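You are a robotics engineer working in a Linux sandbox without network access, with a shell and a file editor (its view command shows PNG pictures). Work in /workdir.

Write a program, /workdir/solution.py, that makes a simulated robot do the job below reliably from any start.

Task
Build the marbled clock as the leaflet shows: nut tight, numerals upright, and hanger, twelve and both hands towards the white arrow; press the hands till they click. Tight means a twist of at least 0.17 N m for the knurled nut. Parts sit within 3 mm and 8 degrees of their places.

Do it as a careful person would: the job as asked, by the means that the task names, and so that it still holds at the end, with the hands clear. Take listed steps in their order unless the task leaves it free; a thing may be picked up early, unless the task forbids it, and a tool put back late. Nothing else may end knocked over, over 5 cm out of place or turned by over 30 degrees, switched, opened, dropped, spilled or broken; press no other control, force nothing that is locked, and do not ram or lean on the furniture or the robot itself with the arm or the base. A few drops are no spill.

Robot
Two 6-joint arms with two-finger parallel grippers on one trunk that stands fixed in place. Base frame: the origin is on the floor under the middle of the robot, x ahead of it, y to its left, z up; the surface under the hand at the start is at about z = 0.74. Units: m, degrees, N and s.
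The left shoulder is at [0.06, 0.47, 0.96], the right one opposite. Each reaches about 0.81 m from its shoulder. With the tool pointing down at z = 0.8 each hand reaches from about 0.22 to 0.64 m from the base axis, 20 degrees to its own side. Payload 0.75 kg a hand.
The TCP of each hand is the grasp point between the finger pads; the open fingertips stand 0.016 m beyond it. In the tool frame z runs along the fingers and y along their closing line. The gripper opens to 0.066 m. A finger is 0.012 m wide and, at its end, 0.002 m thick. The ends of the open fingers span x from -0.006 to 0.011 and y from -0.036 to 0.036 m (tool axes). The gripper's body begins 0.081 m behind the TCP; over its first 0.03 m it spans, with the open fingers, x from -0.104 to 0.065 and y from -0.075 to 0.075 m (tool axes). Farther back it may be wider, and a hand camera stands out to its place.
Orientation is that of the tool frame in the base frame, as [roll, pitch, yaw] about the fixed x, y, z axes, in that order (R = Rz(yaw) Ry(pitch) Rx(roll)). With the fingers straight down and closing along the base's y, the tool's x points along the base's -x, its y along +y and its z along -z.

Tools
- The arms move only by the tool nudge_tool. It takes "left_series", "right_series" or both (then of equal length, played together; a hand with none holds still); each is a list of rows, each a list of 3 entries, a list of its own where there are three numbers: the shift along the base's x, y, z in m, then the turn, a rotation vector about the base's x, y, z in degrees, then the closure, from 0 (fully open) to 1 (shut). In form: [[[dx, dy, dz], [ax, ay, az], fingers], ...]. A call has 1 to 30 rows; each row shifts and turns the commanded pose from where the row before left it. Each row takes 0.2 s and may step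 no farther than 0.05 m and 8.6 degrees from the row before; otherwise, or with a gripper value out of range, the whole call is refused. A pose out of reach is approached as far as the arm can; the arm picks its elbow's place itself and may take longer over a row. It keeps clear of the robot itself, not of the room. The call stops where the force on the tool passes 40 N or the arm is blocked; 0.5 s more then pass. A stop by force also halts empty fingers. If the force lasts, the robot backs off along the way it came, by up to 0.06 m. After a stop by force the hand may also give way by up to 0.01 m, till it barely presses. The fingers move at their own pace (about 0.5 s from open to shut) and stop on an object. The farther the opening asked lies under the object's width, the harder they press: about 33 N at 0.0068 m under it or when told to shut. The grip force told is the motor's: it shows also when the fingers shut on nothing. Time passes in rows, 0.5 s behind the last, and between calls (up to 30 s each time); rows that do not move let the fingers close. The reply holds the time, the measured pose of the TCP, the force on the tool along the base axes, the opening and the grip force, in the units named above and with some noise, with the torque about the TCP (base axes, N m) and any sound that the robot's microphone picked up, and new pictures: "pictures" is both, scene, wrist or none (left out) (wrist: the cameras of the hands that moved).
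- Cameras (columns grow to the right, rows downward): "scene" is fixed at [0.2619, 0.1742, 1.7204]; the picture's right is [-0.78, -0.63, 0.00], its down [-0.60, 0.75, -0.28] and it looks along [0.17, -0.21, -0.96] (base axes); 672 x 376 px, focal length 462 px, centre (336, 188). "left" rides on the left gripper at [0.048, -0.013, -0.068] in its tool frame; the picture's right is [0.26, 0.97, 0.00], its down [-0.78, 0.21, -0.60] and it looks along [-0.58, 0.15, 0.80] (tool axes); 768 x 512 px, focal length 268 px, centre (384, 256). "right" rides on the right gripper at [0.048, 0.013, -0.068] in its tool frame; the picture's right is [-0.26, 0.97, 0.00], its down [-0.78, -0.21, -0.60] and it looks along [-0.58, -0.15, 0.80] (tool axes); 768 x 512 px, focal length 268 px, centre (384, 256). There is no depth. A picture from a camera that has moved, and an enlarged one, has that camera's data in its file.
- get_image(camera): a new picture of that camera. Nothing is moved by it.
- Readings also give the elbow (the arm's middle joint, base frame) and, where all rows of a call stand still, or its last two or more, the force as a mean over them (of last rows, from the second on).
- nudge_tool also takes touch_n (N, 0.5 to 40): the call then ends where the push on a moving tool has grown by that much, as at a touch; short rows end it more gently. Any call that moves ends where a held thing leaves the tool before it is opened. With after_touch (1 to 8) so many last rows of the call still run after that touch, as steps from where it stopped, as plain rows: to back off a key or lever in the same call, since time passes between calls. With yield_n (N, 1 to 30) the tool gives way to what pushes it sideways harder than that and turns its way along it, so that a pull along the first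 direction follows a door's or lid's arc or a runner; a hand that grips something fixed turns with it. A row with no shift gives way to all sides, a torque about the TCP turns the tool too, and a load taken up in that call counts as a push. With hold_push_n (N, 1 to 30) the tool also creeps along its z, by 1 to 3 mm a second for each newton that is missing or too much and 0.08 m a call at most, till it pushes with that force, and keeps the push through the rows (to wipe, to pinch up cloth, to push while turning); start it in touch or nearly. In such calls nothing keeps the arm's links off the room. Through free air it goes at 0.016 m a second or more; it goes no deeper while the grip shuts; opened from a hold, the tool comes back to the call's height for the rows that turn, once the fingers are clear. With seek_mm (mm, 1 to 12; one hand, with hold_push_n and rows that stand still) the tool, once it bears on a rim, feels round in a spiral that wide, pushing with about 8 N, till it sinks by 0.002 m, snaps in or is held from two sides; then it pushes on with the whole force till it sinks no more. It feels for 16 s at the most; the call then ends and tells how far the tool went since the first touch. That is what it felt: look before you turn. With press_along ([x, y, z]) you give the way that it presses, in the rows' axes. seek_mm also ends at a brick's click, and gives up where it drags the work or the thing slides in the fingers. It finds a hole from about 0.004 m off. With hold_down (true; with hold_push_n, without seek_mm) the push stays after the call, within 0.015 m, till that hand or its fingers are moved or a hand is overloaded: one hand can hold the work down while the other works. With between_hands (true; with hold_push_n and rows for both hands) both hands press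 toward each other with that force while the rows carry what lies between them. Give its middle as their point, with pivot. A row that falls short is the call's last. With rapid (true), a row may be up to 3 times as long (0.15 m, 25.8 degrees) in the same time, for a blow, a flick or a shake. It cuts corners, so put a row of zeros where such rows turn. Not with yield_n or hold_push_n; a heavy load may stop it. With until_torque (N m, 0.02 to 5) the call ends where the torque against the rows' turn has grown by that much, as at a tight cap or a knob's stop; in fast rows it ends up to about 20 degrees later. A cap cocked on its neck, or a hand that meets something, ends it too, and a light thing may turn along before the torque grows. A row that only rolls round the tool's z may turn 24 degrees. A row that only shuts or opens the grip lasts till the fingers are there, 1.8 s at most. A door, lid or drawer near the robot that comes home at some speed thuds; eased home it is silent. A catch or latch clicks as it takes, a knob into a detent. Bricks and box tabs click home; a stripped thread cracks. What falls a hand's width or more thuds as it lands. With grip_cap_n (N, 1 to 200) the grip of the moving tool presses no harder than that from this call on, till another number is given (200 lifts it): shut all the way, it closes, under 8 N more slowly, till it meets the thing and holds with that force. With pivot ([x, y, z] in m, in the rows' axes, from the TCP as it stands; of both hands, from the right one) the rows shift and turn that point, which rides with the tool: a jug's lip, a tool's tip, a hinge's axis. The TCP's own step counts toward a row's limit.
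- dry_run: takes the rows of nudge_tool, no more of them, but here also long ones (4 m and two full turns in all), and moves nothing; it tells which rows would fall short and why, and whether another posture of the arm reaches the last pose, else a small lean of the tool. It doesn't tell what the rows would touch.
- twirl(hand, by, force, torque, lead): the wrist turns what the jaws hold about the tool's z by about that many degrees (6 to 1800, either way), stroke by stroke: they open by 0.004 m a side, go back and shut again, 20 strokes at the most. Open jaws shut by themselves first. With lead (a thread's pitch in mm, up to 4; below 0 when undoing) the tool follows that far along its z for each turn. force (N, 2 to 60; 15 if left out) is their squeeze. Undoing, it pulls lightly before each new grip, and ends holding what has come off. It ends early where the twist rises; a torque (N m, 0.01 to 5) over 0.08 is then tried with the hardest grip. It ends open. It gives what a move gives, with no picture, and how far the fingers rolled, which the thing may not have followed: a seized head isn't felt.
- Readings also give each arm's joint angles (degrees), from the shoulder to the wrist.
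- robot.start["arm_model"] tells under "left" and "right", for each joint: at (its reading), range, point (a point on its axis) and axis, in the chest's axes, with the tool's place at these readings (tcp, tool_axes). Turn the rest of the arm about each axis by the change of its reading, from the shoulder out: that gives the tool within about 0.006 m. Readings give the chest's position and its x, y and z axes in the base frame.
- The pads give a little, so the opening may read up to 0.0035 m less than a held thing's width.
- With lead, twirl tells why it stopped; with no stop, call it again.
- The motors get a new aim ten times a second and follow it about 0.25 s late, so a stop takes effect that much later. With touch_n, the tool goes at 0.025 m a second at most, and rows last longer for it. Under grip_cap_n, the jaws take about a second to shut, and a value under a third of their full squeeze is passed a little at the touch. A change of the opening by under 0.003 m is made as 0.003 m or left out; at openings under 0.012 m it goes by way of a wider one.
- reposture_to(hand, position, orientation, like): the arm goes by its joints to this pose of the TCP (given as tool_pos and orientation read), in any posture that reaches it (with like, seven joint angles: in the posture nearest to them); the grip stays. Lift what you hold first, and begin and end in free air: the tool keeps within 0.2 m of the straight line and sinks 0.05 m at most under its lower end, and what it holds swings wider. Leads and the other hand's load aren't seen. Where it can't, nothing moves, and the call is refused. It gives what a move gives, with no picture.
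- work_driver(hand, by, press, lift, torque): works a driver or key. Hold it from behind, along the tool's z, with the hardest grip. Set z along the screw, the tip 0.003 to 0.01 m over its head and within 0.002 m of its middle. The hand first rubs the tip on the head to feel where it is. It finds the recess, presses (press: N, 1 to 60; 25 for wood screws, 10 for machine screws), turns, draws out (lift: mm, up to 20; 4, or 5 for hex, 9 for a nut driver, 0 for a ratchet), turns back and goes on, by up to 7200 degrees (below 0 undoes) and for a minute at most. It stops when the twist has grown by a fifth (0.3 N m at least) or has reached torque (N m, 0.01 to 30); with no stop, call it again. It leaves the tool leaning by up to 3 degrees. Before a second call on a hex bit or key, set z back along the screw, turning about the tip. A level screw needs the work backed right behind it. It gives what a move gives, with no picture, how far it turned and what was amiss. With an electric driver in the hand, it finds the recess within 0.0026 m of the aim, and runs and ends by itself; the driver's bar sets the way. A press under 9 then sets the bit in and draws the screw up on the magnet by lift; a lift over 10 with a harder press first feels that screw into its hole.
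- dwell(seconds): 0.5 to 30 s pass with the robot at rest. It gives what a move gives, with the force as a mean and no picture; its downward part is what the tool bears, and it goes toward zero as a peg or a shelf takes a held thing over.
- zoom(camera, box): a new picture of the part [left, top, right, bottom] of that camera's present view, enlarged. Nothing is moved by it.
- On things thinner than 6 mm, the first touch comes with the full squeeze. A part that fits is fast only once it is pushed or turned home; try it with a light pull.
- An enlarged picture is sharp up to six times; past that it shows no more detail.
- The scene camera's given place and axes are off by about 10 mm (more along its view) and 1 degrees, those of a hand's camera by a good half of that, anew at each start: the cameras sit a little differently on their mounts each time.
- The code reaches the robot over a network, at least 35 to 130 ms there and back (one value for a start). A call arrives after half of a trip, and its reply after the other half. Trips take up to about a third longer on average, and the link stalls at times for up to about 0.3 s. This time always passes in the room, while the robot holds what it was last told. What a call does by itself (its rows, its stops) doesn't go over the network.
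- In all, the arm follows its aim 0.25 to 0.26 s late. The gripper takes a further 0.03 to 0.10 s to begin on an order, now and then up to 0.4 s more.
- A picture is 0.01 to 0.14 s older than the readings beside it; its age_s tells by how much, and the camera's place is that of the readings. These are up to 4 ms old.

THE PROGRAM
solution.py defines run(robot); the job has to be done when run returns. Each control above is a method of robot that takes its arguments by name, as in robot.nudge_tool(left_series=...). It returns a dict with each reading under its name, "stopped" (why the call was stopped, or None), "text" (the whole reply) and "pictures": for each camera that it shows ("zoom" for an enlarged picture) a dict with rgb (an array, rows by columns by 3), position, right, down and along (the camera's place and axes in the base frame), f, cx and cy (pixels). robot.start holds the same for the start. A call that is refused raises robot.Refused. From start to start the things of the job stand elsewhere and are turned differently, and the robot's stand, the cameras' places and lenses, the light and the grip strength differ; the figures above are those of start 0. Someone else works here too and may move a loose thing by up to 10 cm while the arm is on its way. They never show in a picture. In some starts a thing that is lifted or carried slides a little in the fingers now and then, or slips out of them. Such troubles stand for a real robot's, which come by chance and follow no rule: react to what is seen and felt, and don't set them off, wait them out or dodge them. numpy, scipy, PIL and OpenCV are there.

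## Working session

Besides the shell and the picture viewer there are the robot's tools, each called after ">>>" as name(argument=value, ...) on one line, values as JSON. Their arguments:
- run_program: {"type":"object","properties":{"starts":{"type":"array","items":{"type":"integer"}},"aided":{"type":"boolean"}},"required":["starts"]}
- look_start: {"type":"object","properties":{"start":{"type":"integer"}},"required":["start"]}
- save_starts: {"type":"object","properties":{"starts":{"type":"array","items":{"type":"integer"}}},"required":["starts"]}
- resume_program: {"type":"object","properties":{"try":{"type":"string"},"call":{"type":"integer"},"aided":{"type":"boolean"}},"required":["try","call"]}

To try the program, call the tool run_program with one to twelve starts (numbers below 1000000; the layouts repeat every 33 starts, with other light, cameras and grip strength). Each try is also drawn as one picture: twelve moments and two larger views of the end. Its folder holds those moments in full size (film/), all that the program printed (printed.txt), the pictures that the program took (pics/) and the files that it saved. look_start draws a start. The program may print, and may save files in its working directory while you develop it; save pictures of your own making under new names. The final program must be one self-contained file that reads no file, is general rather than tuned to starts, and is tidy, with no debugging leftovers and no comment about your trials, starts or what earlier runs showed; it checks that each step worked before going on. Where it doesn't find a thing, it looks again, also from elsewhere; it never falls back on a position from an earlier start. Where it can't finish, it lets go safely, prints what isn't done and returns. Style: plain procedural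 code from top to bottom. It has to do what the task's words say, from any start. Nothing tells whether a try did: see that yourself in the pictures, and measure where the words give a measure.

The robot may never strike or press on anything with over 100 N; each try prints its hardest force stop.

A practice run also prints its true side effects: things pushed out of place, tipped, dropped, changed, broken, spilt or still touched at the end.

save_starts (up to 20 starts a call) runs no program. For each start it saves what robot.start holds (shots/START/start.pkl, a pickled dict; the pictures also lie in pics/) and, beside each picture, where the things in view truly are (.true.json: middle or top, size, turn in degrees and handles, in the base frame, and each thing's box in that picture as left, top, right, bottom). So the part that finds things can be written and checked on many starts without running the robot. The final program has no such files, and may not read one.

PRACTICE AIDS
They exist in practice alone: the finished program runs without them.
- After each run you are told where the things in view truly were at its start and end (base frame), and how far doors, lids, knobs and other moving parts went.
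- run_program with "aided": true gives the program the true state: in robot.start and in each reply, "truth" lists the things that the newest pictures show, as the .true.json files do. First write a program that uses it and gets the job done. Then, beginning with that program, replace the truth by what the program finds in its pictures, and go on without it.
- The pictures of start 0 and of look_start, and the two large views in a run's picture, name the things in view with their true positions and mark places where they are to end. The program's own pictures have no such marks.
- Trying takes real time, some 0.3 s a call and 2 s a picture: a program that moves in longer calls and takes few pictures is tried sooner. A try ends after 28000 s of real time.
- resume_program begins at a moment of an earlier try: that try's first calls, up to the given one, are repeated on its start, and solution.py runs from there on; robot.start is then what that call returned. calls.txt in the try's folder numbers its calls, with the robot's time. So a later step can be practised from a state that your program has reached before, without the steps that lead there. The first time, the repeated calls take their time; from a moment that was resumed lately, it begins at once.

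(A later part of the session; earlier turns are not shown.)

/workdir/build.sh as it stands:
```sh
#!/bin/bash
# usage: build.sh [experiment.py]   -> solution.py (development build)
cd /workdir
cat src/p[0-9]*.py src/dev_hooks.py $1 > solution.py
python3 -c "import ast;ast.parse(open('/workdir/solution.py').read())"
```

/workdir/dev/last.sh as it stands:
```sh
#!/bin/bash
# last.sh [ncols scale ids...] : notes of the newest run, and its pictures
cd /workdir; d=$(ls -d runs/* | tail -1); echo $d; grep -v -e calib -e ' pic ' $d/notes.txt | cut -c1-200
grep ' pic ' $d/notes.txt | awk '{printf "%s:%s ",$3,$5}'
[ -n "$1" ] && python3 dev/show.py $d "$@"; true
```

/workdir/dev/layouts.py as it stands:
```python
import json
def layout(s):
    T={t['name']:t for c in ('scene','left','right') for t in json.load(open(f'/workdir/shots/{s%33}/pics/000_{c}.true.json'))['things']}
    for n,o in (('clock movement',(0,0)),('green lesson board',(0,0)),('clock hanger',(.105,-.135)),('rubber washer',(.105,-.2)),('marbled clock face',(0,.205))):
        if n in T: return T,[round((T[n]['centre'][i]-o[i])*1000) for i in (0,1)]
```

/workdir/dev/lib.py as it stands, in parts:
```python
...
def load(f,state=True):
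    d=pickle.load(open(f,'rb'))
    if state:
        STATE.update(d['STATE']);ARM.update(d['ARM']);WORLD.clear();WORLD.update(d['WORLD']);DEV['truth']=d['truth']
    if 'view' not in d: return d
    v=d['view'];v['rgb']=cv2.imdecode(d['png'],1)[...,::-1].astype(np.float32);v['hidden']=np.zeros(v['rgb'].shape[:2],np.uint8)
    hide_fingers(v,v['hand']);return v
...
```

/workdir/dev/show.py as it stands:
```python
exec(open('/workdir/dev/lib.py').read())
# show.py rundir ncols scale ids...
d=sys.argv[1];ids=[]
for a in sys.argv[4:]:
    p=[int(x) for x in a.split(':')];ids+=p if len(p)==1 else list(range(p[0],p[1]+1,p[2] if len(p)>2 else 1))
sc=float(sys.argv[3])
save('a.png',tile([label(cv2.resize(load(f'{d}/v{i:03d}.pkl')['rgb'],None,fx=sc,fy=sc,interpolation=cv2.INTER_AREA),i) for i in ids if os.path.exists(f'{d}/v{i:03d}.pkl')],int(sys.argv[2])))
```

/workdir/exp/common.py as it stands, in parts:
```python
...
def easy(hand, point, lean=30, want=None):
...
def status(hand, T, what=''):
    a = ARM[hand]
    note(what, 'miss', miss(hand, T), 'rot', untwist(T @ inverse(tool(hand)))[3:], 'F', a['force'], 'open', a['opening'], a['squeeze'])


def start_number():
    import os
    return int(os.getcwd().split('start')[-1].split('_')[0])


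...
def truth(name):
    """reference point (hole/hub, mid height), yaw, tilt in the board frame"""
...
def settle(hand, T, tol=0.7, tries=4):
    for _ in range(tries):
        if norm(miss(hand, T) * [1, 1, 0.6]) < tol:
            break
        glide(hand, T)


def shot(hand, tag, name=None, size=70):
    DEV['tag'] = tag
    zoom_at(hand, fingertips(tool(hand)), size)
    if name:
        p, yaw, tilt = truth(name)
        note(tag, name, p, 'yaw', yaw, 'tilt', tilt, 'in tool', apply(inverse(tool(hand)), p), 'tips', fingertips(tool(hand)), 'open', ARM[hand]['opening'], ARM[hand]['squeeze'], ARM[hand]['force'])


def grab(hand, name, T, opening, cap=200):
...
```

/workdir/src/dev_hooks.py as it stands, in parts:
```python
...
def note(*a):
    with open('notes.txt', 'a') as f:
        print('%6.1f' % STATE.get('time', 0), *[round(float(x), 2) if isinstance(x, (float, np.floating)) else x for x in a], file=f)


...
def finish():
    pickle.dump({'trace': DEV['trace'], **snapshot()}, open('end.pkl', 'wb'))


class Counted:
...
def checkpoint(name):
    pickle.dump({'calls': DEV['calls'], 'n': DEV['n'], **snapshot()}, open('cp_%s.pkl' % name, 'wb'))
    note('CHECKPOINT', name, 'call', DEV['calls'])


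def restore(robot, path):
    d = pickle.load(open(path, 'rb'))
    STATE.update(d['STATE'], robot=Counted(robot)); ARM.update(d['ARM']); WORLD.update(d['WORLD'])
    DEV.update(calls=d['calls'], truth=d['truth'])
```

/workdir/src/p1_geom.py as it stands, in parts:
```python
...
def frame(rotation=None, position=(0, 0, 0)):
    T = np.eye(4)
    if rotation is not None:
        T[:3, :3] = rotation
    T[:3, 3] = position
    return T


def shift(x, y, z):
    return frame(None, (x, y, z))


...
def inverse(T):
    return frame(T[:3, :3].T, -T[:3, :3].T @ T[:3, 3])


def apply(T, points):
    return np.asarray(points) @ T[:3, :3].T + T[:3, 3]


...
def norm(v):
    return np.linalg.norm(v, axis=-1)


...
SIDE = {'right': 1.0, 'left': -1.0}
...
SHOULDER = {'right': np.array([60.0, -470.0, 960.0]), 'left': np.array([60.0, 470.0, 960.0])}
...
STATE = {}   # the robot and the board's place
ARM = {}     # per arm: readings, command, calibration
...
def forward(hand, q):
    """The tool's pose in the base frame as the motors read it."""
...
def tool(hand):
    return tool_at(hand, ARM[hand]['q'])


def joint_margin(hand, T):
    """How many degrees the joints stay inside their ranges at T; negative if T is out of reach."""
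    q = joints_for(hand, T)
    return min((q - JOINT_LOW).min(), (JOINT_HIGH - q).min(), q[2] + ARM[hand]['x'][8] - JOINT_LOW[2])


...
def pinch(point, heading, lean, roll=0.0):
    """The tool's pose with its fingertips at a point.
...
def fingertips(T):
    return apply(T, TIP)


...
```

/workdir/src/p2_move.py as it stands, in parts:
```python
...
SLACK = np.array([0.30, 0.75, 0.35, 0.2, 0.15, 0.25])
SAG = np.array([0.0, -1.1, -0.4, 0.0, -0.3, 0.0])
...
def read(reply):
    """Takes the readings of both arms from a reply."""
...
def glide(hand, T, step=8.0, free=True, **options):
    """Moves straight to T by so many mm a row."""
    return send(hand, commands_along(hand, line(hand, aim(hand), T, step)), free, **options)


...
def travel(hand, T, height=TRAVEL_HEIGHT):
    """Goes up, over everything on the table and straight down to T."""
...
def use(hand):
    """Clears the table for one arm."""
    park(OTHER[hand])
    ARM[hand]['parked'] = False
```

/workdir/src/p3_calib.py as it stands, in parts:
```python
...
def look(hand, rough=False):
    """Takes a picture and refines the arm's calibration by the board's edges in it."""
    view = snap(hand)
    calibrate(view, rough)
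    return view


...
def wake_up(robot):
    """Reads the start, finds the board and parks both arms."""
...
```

View /workdir/pics/a.png

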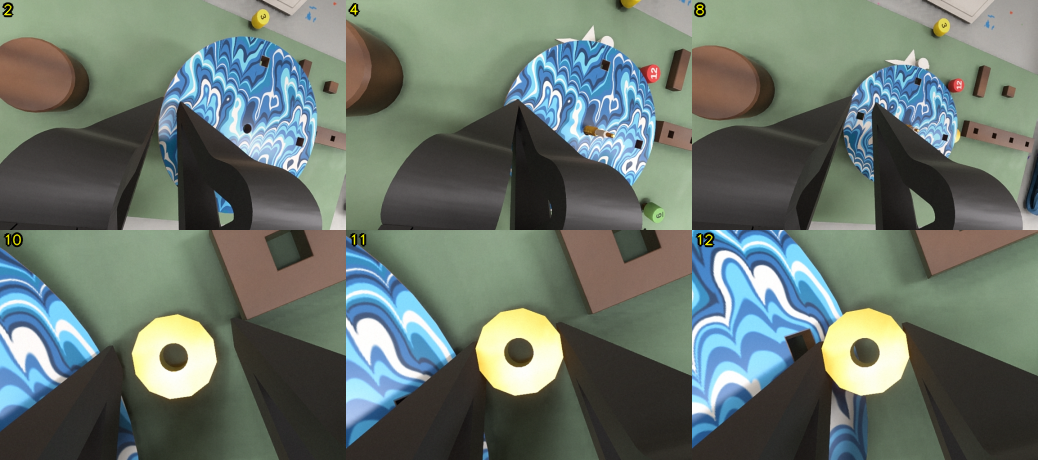

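```bash
cd /workdir
cat > exp/e7.py <<'E'


def run(robot):
    restore(robot, '/workdir/runs/015_start0/cp_face.pkl')
    h = 'right'
    use(h)
    p = truth('nut')[0]
    T = pinch((p[0], p[1], 752 + 2.0), 90, 0)
    note(joint_margin(h, T))
    grab(h, 'nut', T, 36)
    rel = apply(inverse(tool(h)), truth('nut')[0])
    R = pinch((0, 0, 0), 40, 0)[:3, :3]

    def at(z):
        return frame(R, np.array([0, 0, z + 4.5]) - R @ rel)
    travel(h, at(815)); look(h); settle(h, at(810))
    shot(h, 'over', 'nut')
    for z in (800, 794, 788, 784):
        glide(h, at(z), 3, free=False)
        status(h, at(z), 'z %d' % z)
    shot(h, 'down', 'nut')
    checkpoint('nuton')
    for k in range(5):
        r = read(STATE['robot'].twirl(hand=h, by=720, force=15, lead=1.0))
        note([l for l in r['text'].split('\n') if not l.startswith(('time', 'left', 'chest', 'right_j', 'right_e'))])
        shot(h, 'twirled', 'nut')
        note(truth('face'))
    finish()
E
./build.sh "exp/common.py exp/e7.py"
```

```text
(no output)
```

>>> resume_program(try="015_start0", call=118, aided=true)

```text
start 0: the program ran to its end; ended at 231 s after 38 calls; force stops 0; side effects: none; picture: runs/016_start0/film.png
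truly, at the start (base frame, m): clock hanger middle [0.555, -0.185, 0.761], turned -90.0 degrees; rubber washer middle [0.555, -0.25, 0.761], turned 90.0 degrees; marbled clock face middle [0.45, 0.155, 0.786], turned -65.0 degrees; numeral twelve peg middle [0.531, -0.129, 0.76], turned 15.0 degrees; numeral three peg middle [0.606, -0.08, 0.76], turned -137.0 degrees; numeral six peg middle [0.366, -0.193, 0.76], turned 20.0 degrees; numeral nine peg middle [0.356, -0.129, 0.76], turned 64.0 degrees; knurled nut middle [0.454, -0.15, 0.756], turned -58.0 degrees; hour hand middle [0.307, -0.202, 0.756], turned -98.0 degrees; minute hand middle [0.543, -0.045, 0.757], turned 10.0 degrees; clock movement middle [0.45, -0.05, 0.78], turned -90.0 degrees; green lesson board middle [0.45, -0.05, 0.761], turned -90.0 degrees; thin pin middle [0.336, 0.335, 0.774], turned 90.0 degrees; thick pin middle [0.374, 0.335, 0.774], turned 90.0 degrees; thick pin middle [0.415, 0.336, 0.774], turned 90.0 degrees; folded paint shirt middle [0.43, -0.485, 0.771], turned -89.0 degrees
truly, at the end (base frame, m): marbled clock face middle [0.45, -0.05, 0.778], turned -91.0 degrees; numeral twelve peg middle [0.531, -0.129, 0.76], turned 15.0 degrees; numeral three peg middle [0.606, -0.08, 0.76], turned -137.0 degrees; numeral six peg middle [0.366, -0.193, 0.76], turned 20.0 degrees; numeral nine peg middle [0.356, -0.129, 0.76], turned 64.0 degrees; knurled nut middle [0.453, -0.149, 0.756], turned -67.0 degrees; hour hand middle [0.307, -0.202, 0.756], turned -98.0 degrees; minute hand middle [0.543, -0.045, 0.757], turned 10.0 degrees; clock movement middle [0.45, -0.05, 0.78], turned -90.0 degrees; green lesson board middle [0.45, -0.05, 0.761], turned -90.0 degrees; thin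 pin middle [0.416, 0.375, 0.774], turned 90.0 degrees; thin pin middle [0.455, 0.376, 0.774], turned 90.0 degrees; guide peg middle [0.374, 0.375, 0.765], turned 90.0 degrees; thin pin middle [0.336, 0.335, 0.774], turned 90.0 degrees; thick pin middle [0.374, 0.335, 0.774], turned 90.0 degrees; thick pin middle [0.415, 0.336, 0.774], turned 90.0 degrees
```

```bash
cd /workdir && sed -i 's/cut -c1-200/cut -c1-${W:-200}/' dev/last.sh && W=600 dev/last.sh 4 0.4 3 4 6 7 8 9 10 12
```

```text
runs/016_start0
 190.6 23.54
 204.9 down miss [-1.21 -0.06 -0.16] rot [ 0.38 -0.11 -0.14] F [-5.  -4.4  1.8] open 36.2 0.1
 204.9 before nut [   4. -100.  756.] yaw 32.0 tilt 0 in tool [ 3.49 -1.92 14.46] tips [  5.92 -99.99 754.46] open 36.2 0.1 [-5.  -4.4  1.8]
 205.9 shut nut [   5. -100.  757.] yaw 30.0 tilt 0 in tool [ 3.71 -0.48 12.97] tips [   5.48 -100.23  753.97] open 22.9 32.6 [-7.7 -6.   2.7]
 207.8 lifted nut [   2. -100.  783.] yaw 30.0 tilt 1 in tool [ 3.52 -0.47 12.95] tips [   2.46 -100.01  779.95] open 22.9 33.0 [ 8.7  8.2 -5.8]
 209.8 REPLY right stopped in row 4 (right hand): the held thing left the tool; the commanded pose is now the measured one ['stopped in row 4 (right hand): the held thing left the tool; the commanded pose is now the measured one']
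 215.2 over nut [  3. -99. 756.] yaw 23.0 tilt 0 in tool [-59.82  52.02  79.33] tips [  5.54 -17.69 820.1 ] open 0.0 24.7 [-3.8 -5.3  1.5]
 216.3 z 800 miss [ -2.74  14.8  -15.45] rot [-0.93 -0.48 -8.39] F [-8.2 -8.   1. ] open 0.0 25.1
 217.3 z 794 miss [ -1.81  15.69 -11.63] rot [-1.09 -0.2  -8.26] F [2.7 4.  2. ] open 0.0 24.5
 218.5 z 788 miss [ -0.5   17.31 -11.65] rot [-0.74 -0.7  -8.27] F [-8.6 -7.4  2.4] open 0.0 25.0
 219.5 z 784 miss [ -0.9   16.87 -12.34] rot [-0.82 -0.64 -8.28] F [-3.8 -4.3  3.1] open 0.0 24.7
 219.5 down nut [  3. -99. 756.] yaw 23.0 tilt 0 in tool [-56.38  55.82  57.29] tips [  1.62 -17.7  798.36] open 0.0 24.7 [-3.8 -4.3  3.1]
 219.5 CHECKPOINT nuton call 146
 221.7 ['right_tool_pos: [0.4477, -0.0682, 0.8139]', 'right_orientation: [-177.1, -2.2, 48.5]', 'right_wrist_force: [-3.8, -3.0, 2.3]', 'right_mean force: [-3.8, -3.53, 2.65]', 'right_torque: [-0.05, 0.09, 0.0]', 'right_opening: 0.0', 'right_grip_force: 24.8', 'fingers rolled: 0.0', 'strokes: 0', 'stopped: the jaws are shut, and hold nothing']
 221.7 twirled nut [  3. -99. 756.] yaw 23.0 tilt 0 in tool [-56.19  55.82  56.93] tips [  1.5  -17.82 797.98] open 0.0 24.8 [-3.8 -3.   2.3]
 221.7 (array([  0.,   0., 778.]), -1.0, 0)
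 223.8 ['right_tool_pos: [0.4476, -0.0683, 0.814]', 'right_orientation: [-177.1, -2.2, 48.5]', 'right_wrist_force: [-3.5, -4.5, 3.2]', 'right_mean force: [-3.61, -3.23, 2.56]', 'right_torque: [-0.06, 0.08, -0.03]', 'right_opening: 0.0', 'right_grip_force: 25.1', 'fingers rolled: 0.0', 'strokes: 0', 'stopped: the jaws are shut, and hold nothing']
 223.8 twirled nut [  3. -99. 756.] yaw 23.0 tilt 0 in tool [-55.77  55.75  56.69] tips [  1.25 -18.17 797.71] open 0.0 25.1 [-3.5 -4.5  3.2]
 223.8 (array([  0.,   0., 778.]), -1.0, 0)
 226.0 ['right_tool_pos: [0.4475, -0.0683, 0.8137]', 'right_orientation: [-177.1, -2.1, 48.5]', 'right_wrist_force: [-3.3, -3.2, 2.6]', 'right_mean force: [-3.31, -3.39, 2.42]', 'right_torque: [-0.05, 0.09, -0.05]', 'right_opening: 0.0', 'right_grip_force: 25.2', 'fingers rolled: 0.0', 'strokes: 0', 'stopped: the jaws are shut, and hold nothing']
 226.0 twirled nut [  3. -99. 756.] yaw 23.0 tilt 0 in tool [-55.72  55.74  56.43] tips [  1.24 -18.19 797.43] open 0.0 25.2 [-3.3 -3.2  2.6]
 226.0 (array([  0.,   0., 778.]), -1.0, 0)
 228.2 ['right_tool_pos: [0.4475, -0.0683, 0.8132]', 'right_orientation: [-177.1, -2.1, 48.5]', 'right_wrist_force: [-2.2, -2.5, 1.3]', 'right_mean force: [-3.16, -3.08, 2.27]', 'right_torque: [-0.02, 0.07, 0.0]', 'right_opening: 0.0', 'right_grip_force: 24.9', 'fingers rolled: 0.0', 'strokes: 0', 'stopped: the jaws are shut, and hold nothing']
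 228.2 twirled nut [  3. -99. 756.] yaw 23.0 tilt 0 in tool [-55.78  55.85  56.02] tips [  1.2  -18.08 797.03] open 0.0 24.9 [-2.2 -2.5  1.3]
 228.2 (array([  0.,   0., 778.]), -1.0, 0)
 230.4 ['right_tool_pos: [0.4475, -0.0683, 0.8129]', 'right_orientation: [-177.1, -2.1, 48.5]', 'right_wrist_force: [-2.6, -3.2, 2.1]', 'right_mean force: [-3.01, -3.01, 2.03]', 'right_torque: [-0.04, 0.07, 0.01]', 'right_opening: 0.0', 'right_grip_force: 24.9', 'fingers rolled: 0.0', 'strokes: 0', 'stopped: the jaws are shut, and hold nothing']
 230.4 twirled nut [  3. -99. 756.] yaw 23.0 tilt 0 in tool [-55.73  55.83  55.77] tips [  1.19 -18.11 796.75] open 0.0 24.9 [-2.6 -3.2  2.1]
 230.4 (array([  0.,   0., 778.]), -1.0, 0)
1: 2:before 3:shut 4:lifted 5:lifted 6:over 7:down 8:twirled 9:twirled 10:twirled 11:twirled 12:twirled 
```

View /workdir/pics/a.png

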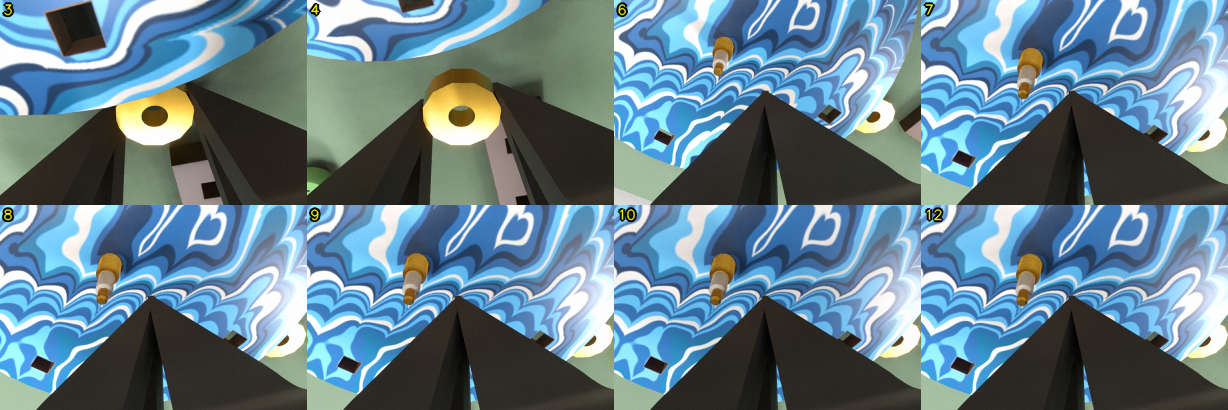

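```bash
cd /workdir && cat > exp/e7.py <<'E'


def brief(r):
    return [l for l in r['text'].split('\n') if not l.startswith(('time', 'left', 'chest', 'right_j', 'right_e', 'right_wrist', 'right_tool', 'right_ori'))]


def run(robot):
    restore(robot, '/workdir/runs/015_start0/cp_face.pkl')
    h = 'right'
    use(h)
    R = pinch((0, 0, 0), 130, 0)[:3, :3]

    def at(z):
        return frame(R, np.array([0, 0, z + 4.5]) - R @ rel)
    for k in range(3):
        p = truth('nut')[0]
        T = pinch((p[0], p[1], 752 + 2.0), 90, 0)
        grab(h, 'nut', T, 36)
        rel = apply(inverse(tool(h)), truth('nut')[0])
        if not travel(h, at(815))['stopped']: break
        shot(h, 'lost', 'nut')
    look(h); settle(h, at(810))
    shot(h, 'over', 'nut')
    for z in (800, 794, 788, 784):
        glide(h, at(z), 3, free=False)
        status(h, at(z), 'z %d' % z)
    shot(h, 'down', 'nut')
    checkpoint('nuton')
    for k in range(5):
        r = read(STATE['robot'].twirl(hand=h, by=720, force=15, lead=1.0))
        note(brief(r))
        shot(h, 'twirled', 'nut')
        note(truth('face'))
    finish()
E
./build.sh "exp/common.py exp/e7.py"
```

```text
(no output)
```

>>> resume_program(try="015_start0", call=118, aided=true)

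```text
start 0: the program ran to its end; ended at 428 s after 41 calls; force stops 0; side effects: clock nut is still touched; picture: runs/017_start0/film.png
truly, at the start (base frame, m): clock hanger middle [0.555, -0.185, 0.761], turned -90.0 degrees; rubber washer middle [0.555, -0.25, 0.761], turned 90.0 degrees; marbled clock face middle [0.45, 0.155, 0.786], turned -65.0 degrees; numeral twelve peg middle [0.531, -0.129, 0.76], turned 15.0 degrees; numeral three peg middle [0.606, -0.08, 0.76], turned -137.0 degrees; numeral six peg middle [0.366, -0.193, 0.76], turned 20.0 degrees; numeral nine peg middle [0.356, -0.129, 0.76], turned 64.0 degrees; knurled nut middle [0.454, -0.15, 0.756], turned -58.0 degrees; hour hand middle [0.307, -0.202, 0.756], turned -98.0 degrees; minute hand middle [0.543, -0.045, 0.757], turned 10.0 degrees; clock movement middle [0.45, -0.05, 0.78], turned -90.0 degrees; green lesson board middle [0.45, -0.05, 0.761], turned -90.0 degrees; thin pin middle [0.336, 0.335, 0.774], turned 90.0 degrees; thick pin middle [0.374, 0.335, 0.774], turned 90.0 degrees; thick pin middle [0.415, 0.336, 0.774], turned 90.0 degrees; folded paint shirt middle [0.43, -0.485, 0.771], turned -89.0 degrees
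truly, at the end (base frame, m): marbled clock face middle [0.449, -0.05, 0.778], turned -96.0 degrees; numeral twelve peg middle [0.531, -0.129, 0.76], turned 14.0 degrees; numeral three peg middle [0.606, -0.08, 0.76], turned -137.0 degrees; numeral six peg middle [0.366, -0.193, 0.76], turned 20.0 degrees; numeral nine peg middle [0.356, -0.129, 0.76], turned 63.0 degrees; knurled nut middle [0.45, -0.05, 0.792], turned -109.0 degrees; hour hand middle [0.307, -0.202, 0.756], turned -98.0 degrees; minute hand middle [0.543, -0.045, 0.757], turned 10.0 degrees; clock movement middle [0.45, -0.05, 0.78], turned -90.0 degrees; green lesson board middle [0.45, -0.05, 0.761], turned -90.0 degrees; thin pin middle [0.416, 0.375, 0.774], turned 90.0 degrees; thin pin middle [0.455, 0.376, 0.774], turned 90.0 degrees; guide peg middle [0.374, 0.375, 0.765], turned 90.0 degrees; thin pin middle [0.336, 0.335, 0.774], turned 90.0 degrees; thick pin middle [0.374, 0.335, 0.774], turned 90.0 degrees; comb bar middle [0.525, 0.63, 0.826], turned -90.0 degrees
```

```bash
cd /workdir && W=260 dev/last.sh
```

```text
runs/017_start0
 206.8 down miss [-0.29  0.08 -0.27] rot [ 0.07  0.17 -0.04] F [ 9.   7.4 -5.7] open 36.2 0.1
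 206.8 before nut [   4. -100.  756.] yaw 32.0 tilt 0 in tool [ 3.83 -0.58 14.56] tips [   4.59 -100.33  754.56] open 36.2 0.1 [ 9.   7.4 -5.7]
 207.9 shut nut [   4. -100.  757.] yaw 32.0 tilt 0 in tool [ 4.09 -0.3  13.6 ] tips [   4.31 -100.59  754.61] open 23.2 32.9 [10.1  8.3  0.3]
 209.6 lifted nut [   3. -100.  781.] yaw 32.0 tilt 1 in tool [ 4.21  0.18 13.66] tips [   2.81 -100.71  778.66] open 23.2 32.8 [ 0.4  0.7 -6.1]
 216.9 over nut [  1.  -3. 814.] yaw 62.0 tilt 1 in tool [ 3.45  0.21 14.74] tips [  0.8   -3.11 812.74] open 22.1 32.8 [-10.  -10.6  -0.6]
 218.4 z 800 miss [-0.88  0.27 -4.39] rot [-0.22  0.28  0.42] F [ 0.8 -1.8  3.2] open 22.1 33.3
 219.4 z 794 miss [-0.48  0.54 -3.89] rot [-0.23  0.27  0.39] F [1.1 0.2 3.8] open 22.1 32.6
 220.4 z 788 miss [-0.08  0.13 -4.28] rot [-0.23  0.26  0.36] F [1.6 0.6 2.8] open 22.1 33.1
 221.4 z 784 miss [ 0.43  0.04 -4.38] rot [-0.17  0.19  0.34] F [ -9.1 -11.5   4.4] open 22.1 32.8
 221.4 down nut [  0.   0. 792.] yaw 62.0 tilt 0 in tool [ 4.25  0.24 15.01] tips [  0.3   -0.73 791.01] open 22.1 32.8 [ -9.1 -11.5   4.4]
 221.4 CHECKPOINT nuton call 149
 280.9 ['right_mean force: [-0.51, 0.53, -0.02]', 'right_torque: [-0.07, 0.08, -0.02]', 'right_opening: 0.066', 'right_grip_force: 0.1', 'fingers rolled: 62.0', 'strokes: 3']
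 280.9 twirled nut [  1.   0. 792.] yaw 2.0 tilt 0 in tool [-0.82 -3.11  8.68] tips [  5.97   1.23 784.53] open 66.0 0.1 [0.5 2.  0.2]
 280.9 (array([  1.,  -1., 778.]), -3.0, 0)
 316.9 ['right_torque: [-0.24, 0.01, 0.05]', 'right_opening: 0.0232', 'right_grip_force: 14.9', 'fingers rolled: 14.0', 'strokes: 3', 'stopped: the arm has no room for the strokes']
 316.9 twirled nut [  0.   0. 792.] yaw -7.0 tilt 0 in tool [-3.32  0.83 10.12] tips [  3.62   5.78 786.06] open 23.2 14.9 [8.  8.4 0.4]
 316.9 (array([  0.,   1., 778.]), -6.0, 0)
 380.7 ['right_mean force: [7.63, 8.48, -1.43]', 'right_torque: [-0.03, 0.12, 0.04]', 'right_opening: 0.0655', 'right_grip_force: 0.1', 'fingers rolled: 3.0', 'strokes: 3']
 380.7 twirled nut [  0.  -1. 792.] yaw -10.0 tilt 0 in tool [-2.14 -0.19 11.75] tips [  3.64   3.16 787.61] open 65.5 0.1 [ 8.9 11.6 -2.8]
 380.7 (array([  0.,  -1., 778.]), -6.0, 0)
 406.1 ['right_torque: [-0.16, -0.08, 0.12]', 'right_opening: 0.0229', 'right_grip_force: 13.1', 'fingers rolled: 3.0', 'strokes: 3', 'stopped: the arm has no room for the strokes']
 406.1 twirled nut [  0.   0. 792.] yaw -15.0 tilt 0 in tool [-0.4   0.52 11.76] tips [  1.92   3.36 787.7 ] open 22.9 13.1 [8.1 9.1 0.9]
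 406.1 (array([  0.,   0., 778.]), -7.0, 0)
 428.3 ['right_torque: [-0.23, -0.05, 0.09]', 'right_opening: 0.0228', 'right_grip_force: 13.0', 'fingers rolled: 3.0', 'strokes: 3', 'stopped: the arm has no room for the strokes']
 428.3 twirled nut [  0.   0. 792.] yaw -19.0 tilt 0 in tool [1.82 0.51 8.94] tips [  0.2    1.78 784.95] open 22.8 13.0 [ 9.4 10.4  0.5]
 428.3 (array([ -1.,   0., 778.]), -6.0, 0)
1: 2:before 3:shut 4:lifted 5:lifted 6:over 7:down 8:twirled 9:twirled 10:twirled 11:twirled 12:twirled 
```

```bash
cd /workdir && cat > /tmp/t.py <<'E'
exec(open('/workdir/dev/lib.py').read())
for f in sorted(glob.glob('runs/01[2357]*/end.pkl')):
    d=load(f)
    for h in SIDE:
        tr=[t for t in d['trace'] if t[1]==h]
        if len(tr)<12: continue
        Q=np.array([t[3] for t in tr]);C=np.array([t[4] for t in tr]);S=np.array([t[5] for t in tr])
        D=C-Q;dq=np.r_[np.zeros((1,6)),np.diff(Q,axis=0)]
        print(f,h,len(tr))
        r=np.array([norm((forward(h,q)[:3,3]-SHOULDER[h])[:2]) for q in Q])
        for j in range(6):
            m=(abs(S[:,j])>SLACK[j]*.99)&(abs(dq[:,j])>0.3)&np.array([t[0]=='send' for t in tr])
            A=np.c_[np.ones(len(Q)),np.sign(S[:,j]),(r-550)/100][m]
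            if m.sum()<8: continue
            c=np.linalg.lstsq(A,D[m,j],rcond=None)[0];e=D[m,j]-A@c
            print('  ',j,m.sum(),c,'rms %.2f med %.2f'%(e.std(),np.median(abs(e))))
E
python3 /tmp/t.py
```

```text
runs/012_start0/end.pkl right 61
   0 56 [-0.53  1.72 -0.55] rms 3.87 med 1.54
   1 59 [-1.17  1.28 -0.44] rms 3.09 med 0.73
   2 58 [-0.23  1.49 -0.09] rms 6.71 med 1.57
   3 58 [ 1.51  3.35 -0.74] rms 10.07 med 4.40
   4 58 [-1.66  1.4  -0.24] rms 6.60 med 2.93
   5 58 [10.43 -1.55  5.1 ] rms 36.27 med 11.45
runs/012_start20/end.pkl right 39
   0 35 [ 2.22  4.18 -0.65] rms 4.43 med 1.57
   1 37 [ 0.15  1.6  -0.11] rms 3.63 med 2.16
   2 36 [-1.58  0.78 -0.49] rms 2.07 med 0.59
   3 37 [ 0.76  4.95 -1.07] rms 8.90 med 4.64
   4 35 [-1.33  1.08 -0.48] rms 3.19 med 2.04
   5 36 [10.33  3.08  5.97] rms 37.55 med 7.34
runs/012_start7/end.pkl right 27
   0 23 [-0.68  2.96  0.92] rms 5.58 med 2.85
   1 25 [-0.7   1.91 -0.64] rms 2.27 med 1.33
   2 24 [-1.1   1.6   0.05] rms 2.86 med 1.39
   3 23 [ 1.11  4.15 -3.3 ] rms 9.90 med 4.47
   4 25 [-0.77  1.78 -0.04] rms 4.58 med 2.53
   5 24 [12.68  3.2  -1.95] rms 45.87 med 12.79
runs/013_start0/end.pkl right 42
   0 14 [-0.79  3.74 -2.08] rms 5.37 med 3.41
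   1 28 [-1.07  1.37 -1.03] rms 1.61 med 0.71
   2 25 [-0.79  0.57  0.08] rms 0.76 med 0.30
   3 31 [1.01 2.96 0.89] rms 7.84 med 1.83
   4 33 [-0.15  0.38  0.64] rms 1.37 med 0.42
   5 31 [-4.03  9.38 -3.  ] rms 26.95 med 6.21
runs/013_start0/end.pkl left 13
   0 11 [ 1.7   5.66 -2.51] rms 6.05 med 4.73
   1 10 [-0.84  4.08 -1.83] rms 3.78 med 2.46
   2 10 [-2.68  2.23 -0.37] rms 4.28 med 1.82
   3 10 [-1.12  7.58  0.89] rms 10.81 med 6.34
   4 11 [-0.23  2.62 -0.81] rms 3.20 med 2.45
   5 9 [  9.27  39.54 -14.6 ] rms 49.48 med 34.34
runs/015_start0/end.pkl left 14
   1 8 [-1.1   0.51 -0.13] rms 0.13 med 0.07
   3 11 [-0.21 -0.01 -0.19] rms 0.13 med 0.13
   4 10 [-0.32  0.03 -0.15] rms 0.17 med 0.10
   5 10 [ 0.25 -0.01 -0.09] rms 0.27 med 0.11
runs/017_start0/end.pkl right 21
   1 10 [-1.77  1.   -0.17] rms 0.27 med 0.26
   2 12 [-0.29  0.17  0.25] rms 0.41 med 0.24
   3 13 [ 0.04  0.06 -0.2 ] rms 0.12 med 0.11
   4 18 [0.35 0.05 0.09] rms 0.24 med 0.18
   5 10 [0.19 0.09 0.28] rms 0.13 med 0.11
```

```bash
cd /workdir && cat > exp/e8.py <<'E'


def run(robot):
    wake_up(Counted(robot))
    rng = np.random.default_rng(start_number())
    log = []
    h = 'right' if start_number() % 2 else 'left'
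    use(h)
    global rows_to
    plain = rows_to
    cmds = []

    def rows_to(hand, goal):
        cmds.append(goal.copy())
        return plain(hand, goal)

    def rec(kind):
        q0 = ARM[h]['q'].copy()
        read(robot.dwell(seconds=1.0))
        log.append((kind, np.array(cmds), q0, ARM[h]['q'].copy(), ARM[h]['force']))
        del cmds[:]
        ARM[h]['lag'] = SAG.copy()
    for k in range(14):
        T = None
        while T is None:
            p = np.array([rng.uniform(-100, 80), -SIDE[h] * rng.uniform(-30, 200), 870])
            T = easy(h, p, rng.choice([30, 30, 10]), rng.uniform(-180, 180))
        travel(h, T, 890); rec('travel')
        for kind, d, step in (('d10', (0, 0, -10), 4), ('lat', (*rng.normal(0, 1.5, 2), -3), 4), ('d5', (0, 0, -5), 2), ('up', (0, 0, 5), 4), ('d5', (0, 0, -5), 2),
                              ('tiny', (0, 0, -0.8), 2), ('tiny', (0, 0, -0.8), 2), ('tiny', (0, 0, -0.8), 2), ('tiny', (0, 0, -0.8), 2), ('slow', (0, 0, -4), 0.5)):
            T = shift(*d) @ T
            glide(h, T, step, free=False); rec(kind)
    pickle.dump((h, log), open('log.pkl', 'wb'))
    finish()
E
./build.sh "exp/common.py exp/e8.py"
```

```text
(no output)
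```

>>> run_program(starts=[0,33,7])

```text
start 0: the program ran to its end; ended at 526 s after 324 calls; force stops 0; side effects: none; picture: runs/018_start0/film.png
truly, at the start (base frame, m): clock hanger middle [0.555, -0.185, 0.761], turned -90.0 degrees; rubber washer middle [0.555, -0.25, 0.761], turned 90.0 degrees; marbled clock face middle [0.45, 0.155, 0.786], turned -65.0 degrees; numeral twelve peg middle [0.531, -0.129, 0.76], turned 15.0 degrees; numeral three peg middle [0.606, -0.08, 0.76], turned -137.0 degrees; numeral six peg middle [0.366, -0.193, 0.76], turned 20.0 degrees; numeral nine peg middle [0.356, -0.129, 0.76], turned 64.0 degrees; knurled nut middle [0.454, -0.15, 0.756], turned -58.0 degrees; hour hand middle [0.307, -0.202, 0.756], turned -98.0 degrees; minute hand middle [0.543, -0.045, 0.757], turned 10.0 degrees; clock movement middle [0.45, -0.05, 0.78], turned -90.0 degrees; green lesson board middle [0.45, -0.05, 0.761], turned -90.0 degrees; thin pin middle [0.336, 0.335, 0.774], turned 90.0 degrees; thick pin middle [0.374, 0.335, 0.774], turned 90.0 degrees; thick pin middle [0.415, 0.336, 0.774], turned 90.0 degrees; folded paint shirt middle [0.43, -0.485, 0.771], turned -89.0 degrees
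truly, at the end (base frame, m): clock hanger middle [0.555, -0.185, 0.761], turned -90.0 degrees; rubber washer middle [0.555, -0.25, 0.761], turned 90.0 degrees; marbled clock face middle [0.45, 0.155, 0.786], turned -65.0 degrees; numeral twelve peg middle [0.531, -0.129, 0.76], turned 15.0 degrees; numeral three peg middle [0.606, -0.08, 0.76], turned -137.0 degrees; numeral six peg middle [0.366, -0.193, 0.76], turned 20.0 degrees; numeral nine peg middle [0.356, -0.129, 0.76], turned 64.0 degrees; knurled nut middle [0.454, -0.15, 0.756], turned -58.0 degrees; hour hand middle [0.307, -0.202, 0.756], turned -98.0 degrees; minute hand middle [0.543, -0.045, 0.757], turned 10.0 degrees; thick pin middle [0.415, 0.336, 0.774], turned 90.0 degrees; thick pin middle [0.374, 0.335, 0.774], turned 90.0 degrees; thin pin middle [0.336, 0.335, 0.774], turned 90.0 degrees; pin block middle [0.395, 0.355, 0.753], turned -90.0 degrees; thin pin middle [0.416, 0.375, 0.774], turned 90.0 degrees; clock movement middle [0.45, -0.05, 0.78], turned -90.0 degrees

start 33: the program ran to its end; ended at 495 s after 322 calls; force stops 0; side effects: none; picture: runs/018_start33/film.png
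truly, at the start (base frame, m): clock hanger middle [0.555, -0.185, 0.761], turned -90.0 degrees; rubber washer middle [0.555, -0.25, 0.761], turned 90.0 degrees; marbled clock face middle [0.45, 0.155, 0.786], turned -65.0 degrees; numeral twelve peg middle [0.531, -0.129, 0.76], turned 15.0 degrees; numeral three peg middle [0.606, -0.08, 0.76], turned -137.0 degrees; numeral six peg middle [0.366, -0.193, 0.76], turned 20.0 degrees; numeral nine peg middle [0.356, -0.129, 0.76], turned 64.0 degrees; knurled nut middle [0.454, -0.15, 0.756], turned -58.0 degrees; hour hand middle [0.307, -0.202, 0.756], turned -98.0 degrees; minute hand middle [0.543, -0.045, 0.757], turned 10.0 degrees; thin pin middle [0.336, 0.335, 0.774], turned 90.0 degrees; clock movement middle [0.45, -0.05, 0.78], turned -90.0 degrees; thick pin middle [0.374, 0.335, 0.774], turned 90.0 degrees; green lesson board middle [0.45, -0.05, 0.761], turned -90.0 degrees; thick pin middle [0.335, 0.374, 0.774], turned 90.0 degrees; guide peg middle [0.374, 0.375, 0.765], turned 90.0 degrees
truly, at the end (base frame, m): clock hanger middle [0.555, -0.185, 0.761], turned -90.0 degrees; rubber washer middle [0.555, -0.25, 0.761], turned 90.0 degrees; marbled clock face middle [0.45, 0.155, 0.786], turned -65.0 degrees; numeral six peg middle [0.366, -0.193, 0.76], turned 20.0 degrees; numeral nine peg middle [0.356, -0.129, 0.76], turned 64.0 degrees; knurled nut middle [0.454, -0.15, 0.756], turned -58.0 degrees; hour hand middle [0.307, -0.202, 0.756], turned -98.0 degrees; folded paint shirt middle [0.43, -0.485, 0.771], turned -89.0 degrees; folded paint shirt middle [0.44, -0.481, 0.75], turned -91.0 degrees; shirt basket middle [0.74, -0.505, 0.782], turned 180.0 degrees; yellow paint shirt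 middle [0.749, -0.508, 0.776], its own corners (two of the hem, then the upper outer ends) [[0.745, -0.429, 0.745], [0.753, -0.501, 0.745], [0.651, -0.557, 0.745], [0.826, -0.453, 0.745]], the middle of its top edge [0.726, -0.592, 0.749], 21% lying open; thin pin middle [0.416, 0.375, 0.774], turned 90.0 degrees; thin pin middle [0.455, 0.376, 0.774], turned 90.0 degrees; thick pin middle [0.335, 0.374, 0.774], turned 90.0 degrees; guide peg middle [0.374, 0.375, 0.765], turned 90.0 degrees; thin pin middle [0.336, 0.335, 0.774], turned 90.0 degrees

start 7: the program ran to its end; ended at 524 s after 322 calls; force stops 0; side effects: none; picture: runs/018_start7/film.png
truly, at the start (base frame, m): clock hanger middle [0.555, -0.135, 0.761], turned -90.0 degrees; rubber washer middle [0.555, -0.2, 0.761], turned 90.0 degrees; marbled clock face middle [0.45, 0.205, 0.786], turned -65.0 degrees; numeral twelve peg middle [0.327, -0.268, 0.76], turned -71.0 degrees; numeral three peg middle [0.385, 0.021, 0.76], turned -5.0 degrees; numeral six peg middle [0.52, -0.048, 0.76], turned -19.0 degrees; numeral nine peg middle [0.44, 0.099, 0.76], turned -62.0 degrees; knurled nut middle [0.559, 0.042, 0.756], turned -52.0 degrees; hour hand middle [0.341, 0.104, 0.756], turned 65.0 degrees; minute hand middle [0.626, -0.21, 0.746], turned -92.0 degrees; thin pin middle [0.336, 0.385, 0.774], turned 90.0 degrees; thick pin middle [0.374, 0.385, 0.774], turned 90.0 degrees; thick pin middle [0.415, 0.386, 0.774], turned 90.0 degrees; thin pin middle [0.416, 0.425, 0.774], turned 90.0 degrees; thick pin middle [0.335, 0.424, 0.774], turned 90.0 degrees; guide peg middle [0.374, 0.425, 0.765], turned 90.0 degrees
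truly, at the end (base frame, m): clock hanger middle [0.555, -0.135, 0.761], turned -90.0 degrees; rubber washer middle [0.555, -0.2, 0.761], turned 90.0 degrees; marbled clock face middle [0.45, 0.205, 0.786], turned -65.0 degrees; numeral twelve peg middle [0.327, -0.268, 0.76], turned -71.0 degrees; numeral three peg middle [0.385, 0.021, 0.76], turned -5.0 degrees; numeral six peg middle [0.52, -0.048, 0.76], turned -19.0 degrees; numeral nine peg middle [0.44, 0.099, 0.76], turned -62.0 degrees; knurled nut middle [0.559, 0.042, 0.756], turned -52.0 degrees; hour hand middle [0.341, 0.104, 0.756], turned 65.0 degrees; clock movement middle [0.45, 0.0, 0.78], turned -90.0 degrees; green lesson board middle [0.45, 0.0, 0.761], turned -90.0 degrees; thin pin middle [0.416, 0.425, 0.774], turned 90.0 degrees; thin pin middle [0.455, 0.426, 0.774], turned 90.0 degrees; thick pin middle [0.335, 0.424, 0.774], turned 90.0 degrees; guide peg middle [0.374, 0.425, 0.765], turned 90.0 degrees; thin pin middle [0.336, 0.385, 0.774], turned 90.0 degrees
```

```bash
cd /workdir && cat > /tmp/t.py <<'E'
exec(open('/workdir/dev/lib.py').read())
for f in sorted(glob.glob('runs/018*/log.pkl')):
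    load(f.replace('log','end'));h,log=pickle.load(open(f,'rb'))
    print(f,h)
    for kind in ('travel','d10','lat','d5','up','tiny','slow'):
        idx=[i for i,l in enumerate(log) if l[0]==kind and i>0]
        creep=np.array([log[i][3]-log[i][2] for i in idx])
        tipc=np.array([fingertips(forward(h,log[i][3]))-fingertips(forward(h,log[i][2])) for i in idx])
        print('  %6s creep'%kind,np.sqrt((creep**2).mean(0)),np.sqrt((tipc**2).mean(0)))
h,log=pickle.load(open('runs/018_start7/log.pkl','rb'))
for l in log[11:44]: print('%6s'%l[0],'c-q',l[1][-1]-l[3],'dc',l[1][-1]-(l[1][-2] if len(l[1])>1 else last)) if 1 else 0; last=l[1][-1]
E
python3 /tmp/t.py
```

```text
runs/018_start0/log.pkl left
  travel creep [0.03 0.04 0.12 0.06 0.1  0.08] [0.18 0.2  0.64]
     d10 creep [0.03 0.11 0.17 0.08 0.11 0.08] [0.24 0.39 0.72]
     lat creep [0.05 0.05 0.1  0.08 0.09 0.1 ] [0.37 0.33 0.61]
      d5 creep [0.02 0.07 0.09 0.08 0.1  0.09] [0.22 0.32 0.65]
      up creep [0.03 0.08 0.09 0.09 0.06 0.1 ] [0.24 0.31 0.77]
    tiny creep [0.02 0.07 0.12 0.06 0.1  0.07] [0.17 0.12 0.43]
    slow creep [0.01 0.06 0.1  0.05 0.09 0.05] [0.12 0.17 0.33]
runs/018_start33/log.pkl right
  travel creep [0.02 0.08 0.12 0.07 0.12 0.07] [0.3  0.18 0.93]
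     d10 creep [0.02 0.09 0.15 0.05 0.11 0.07] [0.32 0.1  0.64]
     lat creep [0.05 0.07 0.09 0.07 0.07 0.09] [0.33 0.39 0.38]
      d5 creep [0.02 0.06 0.14 0.05 0.12 0.05] [0.19 0.26 0.42]
      up creep [0.03 0.08 0.14 0.11 0.1  0.13] [0.27 0.26 0.61]
    tiny creep [0.02 0.04 0.07 0.08 0.07 0.07] [0.21 0.17 0.31]
    slow creep [0.02 0.05 0.11 0.07 0.09 0.08] [0.23 0.12 0.51]
runs/018_start7/log.pkl right
  travel creep [0.03 0.09 0.19 0.11 0.14 0.14] [0.2  0.24 0.64]
     d10 creep [0.03 0.07 0.1  0.08 0.11 0.09] [0.15 0.22 0.9 ]
     lat creep [0.04 0.06 0.16 0.07 0.11 0.08] [0.35 0.37 0.46]
      d5 creep [0.02 0.07 0.1  0.07 0.12 0.07] [0.21 0.21 0.53]
      up creep [0.02 0.11 0.15 0.06 0.11 0.07] [0.23 0.24 0.79]
    tiny creep [0.02 0.08 0.13 0.06 0.1  0.07] [0.17 0.17 0.5 ]
    slow creep [0.02 0.06 0.12 0.05 0.09 0.05] [0.16 0.15 0.37]
travel c-q [-0.2  -0.76  0.13  0.26 -0.05 -0.21] dc [ 0.    0.94  0.79  0.22 -1.71 -0.39]
   d10 c-q [-0.2  -0.52  0.13  0.29 -0.28 -0.28] dc [ 0.    0.34  0.24  0.08 -0.56 -0.14]
   lat c-q [ 0.15 -0.41  0.08  0.35 -0.23  0.13] dc [ 0.77  0.28  0.26  0.06 -0.55  0.55]
    d5 c-q [ 0.12 -0.26  0.02  0.49 -0.34 -0.59] dc [ 0.    0.18  0.11  0.04 -0.28 -0.07]
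    up c-q [ 0.12 -1.65 -0.53  0.24 -0.04 -0.03] dc [ 0.   -0.26 -0.17 -0.06  0.42  0.1 ]
    d5 c-q [ 0.1  -0.41 -0.07  0.16 -0.13 -0.28] dc [ 0.    0.18  0.11  0.04 -0.28 -0.07]
  tiny c-q [ 0.11 -0.38 -0.19  0.08  0.07 -0.21] dc [ 0.    0.08  0.05  0.02 -0.13 -0.03]
  tiny c-q [ 0.07 -0.35 -0.11  0.17 -0.16 -0.32] dc [ 0.    0.08  0.05  0.02 -0.13 -0.03]
  tiny c-q [ 0.11 -0.48 -0.13  0.1  -0.11 -0.21] dc [ 0.    0.09  0.05  0.02 -0.13 -0.03]
  tiny c-q [ 0.13 -0.43 -0.06  0.07 -0.32 -0.19] dc [ 0.    0.09  0.05  0.02 -0.13 -0.03]
  slow c-q [ 0.09 -0.33 -0.18  0.1  -0.2  -0.23] dc [ 0.    0.05  0.03  0.   -0.07  0.  ]
travel c-q [ 0.22 -0.61  0.07 -0.11 -0.23  0.35] dc [ 0.    0.58  0.95 -0.09 -1.51  0.25]
   d10 c-q [ 0.18 -0.63  0.15 -0.12 -0.29  0.41] dc [ 0.    0.21  0.28 -0.03 -0.49  0.08]
   lat c-q [-0.29 -2.14  0.57 -0.04 -0.66 -0.22] dc [-0.82 -1.53  0.66 -0.02 -0.65 -0.62]
    d5 c-q [-0.28 -0.55 -0.47  0.07  0.04  0.01] dc [ 0.    0.11  0.13  0.   -0.24  0.04]
    up c-q [-0.25 -1.73 -1.53  0.29  0.62 -0.49] dc [ 0.   -0.17 -0.2   0.43  0.36 -0.06]
    d5 c-q [-0.21 -0.26 -0.56 -0.15  0.16  0.  ] dc [ 0.    0.11  0.13  0.   -0.24  0.04]
  tiny c-q [-0.18 -0.19 -0.82 -0.26  0.32  0.13] dc [ 0.    0.06  0.06 -0.02 -0.11  0.  ]
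  tiny c-q [-0.17 -0.29 -0.6  -0.2   0.1   0.05] dc [ 0.    0.06  0.06  0.   -0.11  0.04]
  tiny c-q [-0.16 -0.22 -0.74 -0.15  0.3   0.01] dc [ 0.    0.06  0.06  0.   -0.11  0.  ]
  tiny c-q [-0.14 -0.39 -0.6  -0.2   0.2   0.06] dc [ 0.    0.06  0.06 -0.02 -0.11  0.04]
  slow c-q [-0.13 -0.56 -0.43 -0.22  0.07  0.07] dc [ 0.    0.03  0.03  0.   -0.06  0.  ]
travel c-q [-0.27 -2.07 -0.45  0.12  0.08 -0.19] dc [ 0.   -0.26  2.43 -0.29 -1.94 -1.02]
   d10 c-q [-0.18 -1.22  1.01  0.3  -0.51 -0.51] dc [ 0.    1.52  0.59 -0.07 -0.55 -0.28]
   lat c-q [ 0.37 -2.14 -0.53  0.19  0.29 -0.19] dc [ 0.05 -0.66  1.58 -0.08 -0.85 -0.37]
    d5 c-q [ 0.36 -0.65 -0.29  0.16  0.1  -0.3 ] dc [ 0.    0.05  0.22 -0.02 -0.24 -0.12]
    up c-q [ 0.16 -2.09 -1.11  0.26  0.16  0.34] dc [ 0.   -0.07 -0.34  0.04  0.37  0.19]
    d5 c-q [ 0.16 -0.39 -0.97  0.27  0.34  0.15] dc [ 0.    0.05  0.22 -0.02 -0.24 -0.12]
  tiny c-q [ 0.14 -0.45 -1.15  0.28  0.38  0.16] dc [ 0.    0.03  0.1   0.   -0.11 -0.06]
  tiny c-q [ 0.13 -0.53 -0.92  0.25  0.25  0.08] dc [ 0.    0.03  0.1  -0.02 -0.11 -0.06]
  tiny c-q [ 0.11 -0.44 -1.1   0.26  0.34  0.1 ] dc [ 0.    0.03  0.1   0.   -0.11 -0.06]
  tiny c-q [ 0.1  -0.38 -1.13  0.25  0.32  0.08] dc [ 0.    0.03  0.1  -0.02 -0.11 -0.06]
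  slow c-q [ 0.11 -0.65 -0.28  0.2  -0.2  -0.18] dc [ 0.    0.04  0.06 -0.03 -0.07 -0.03]
```

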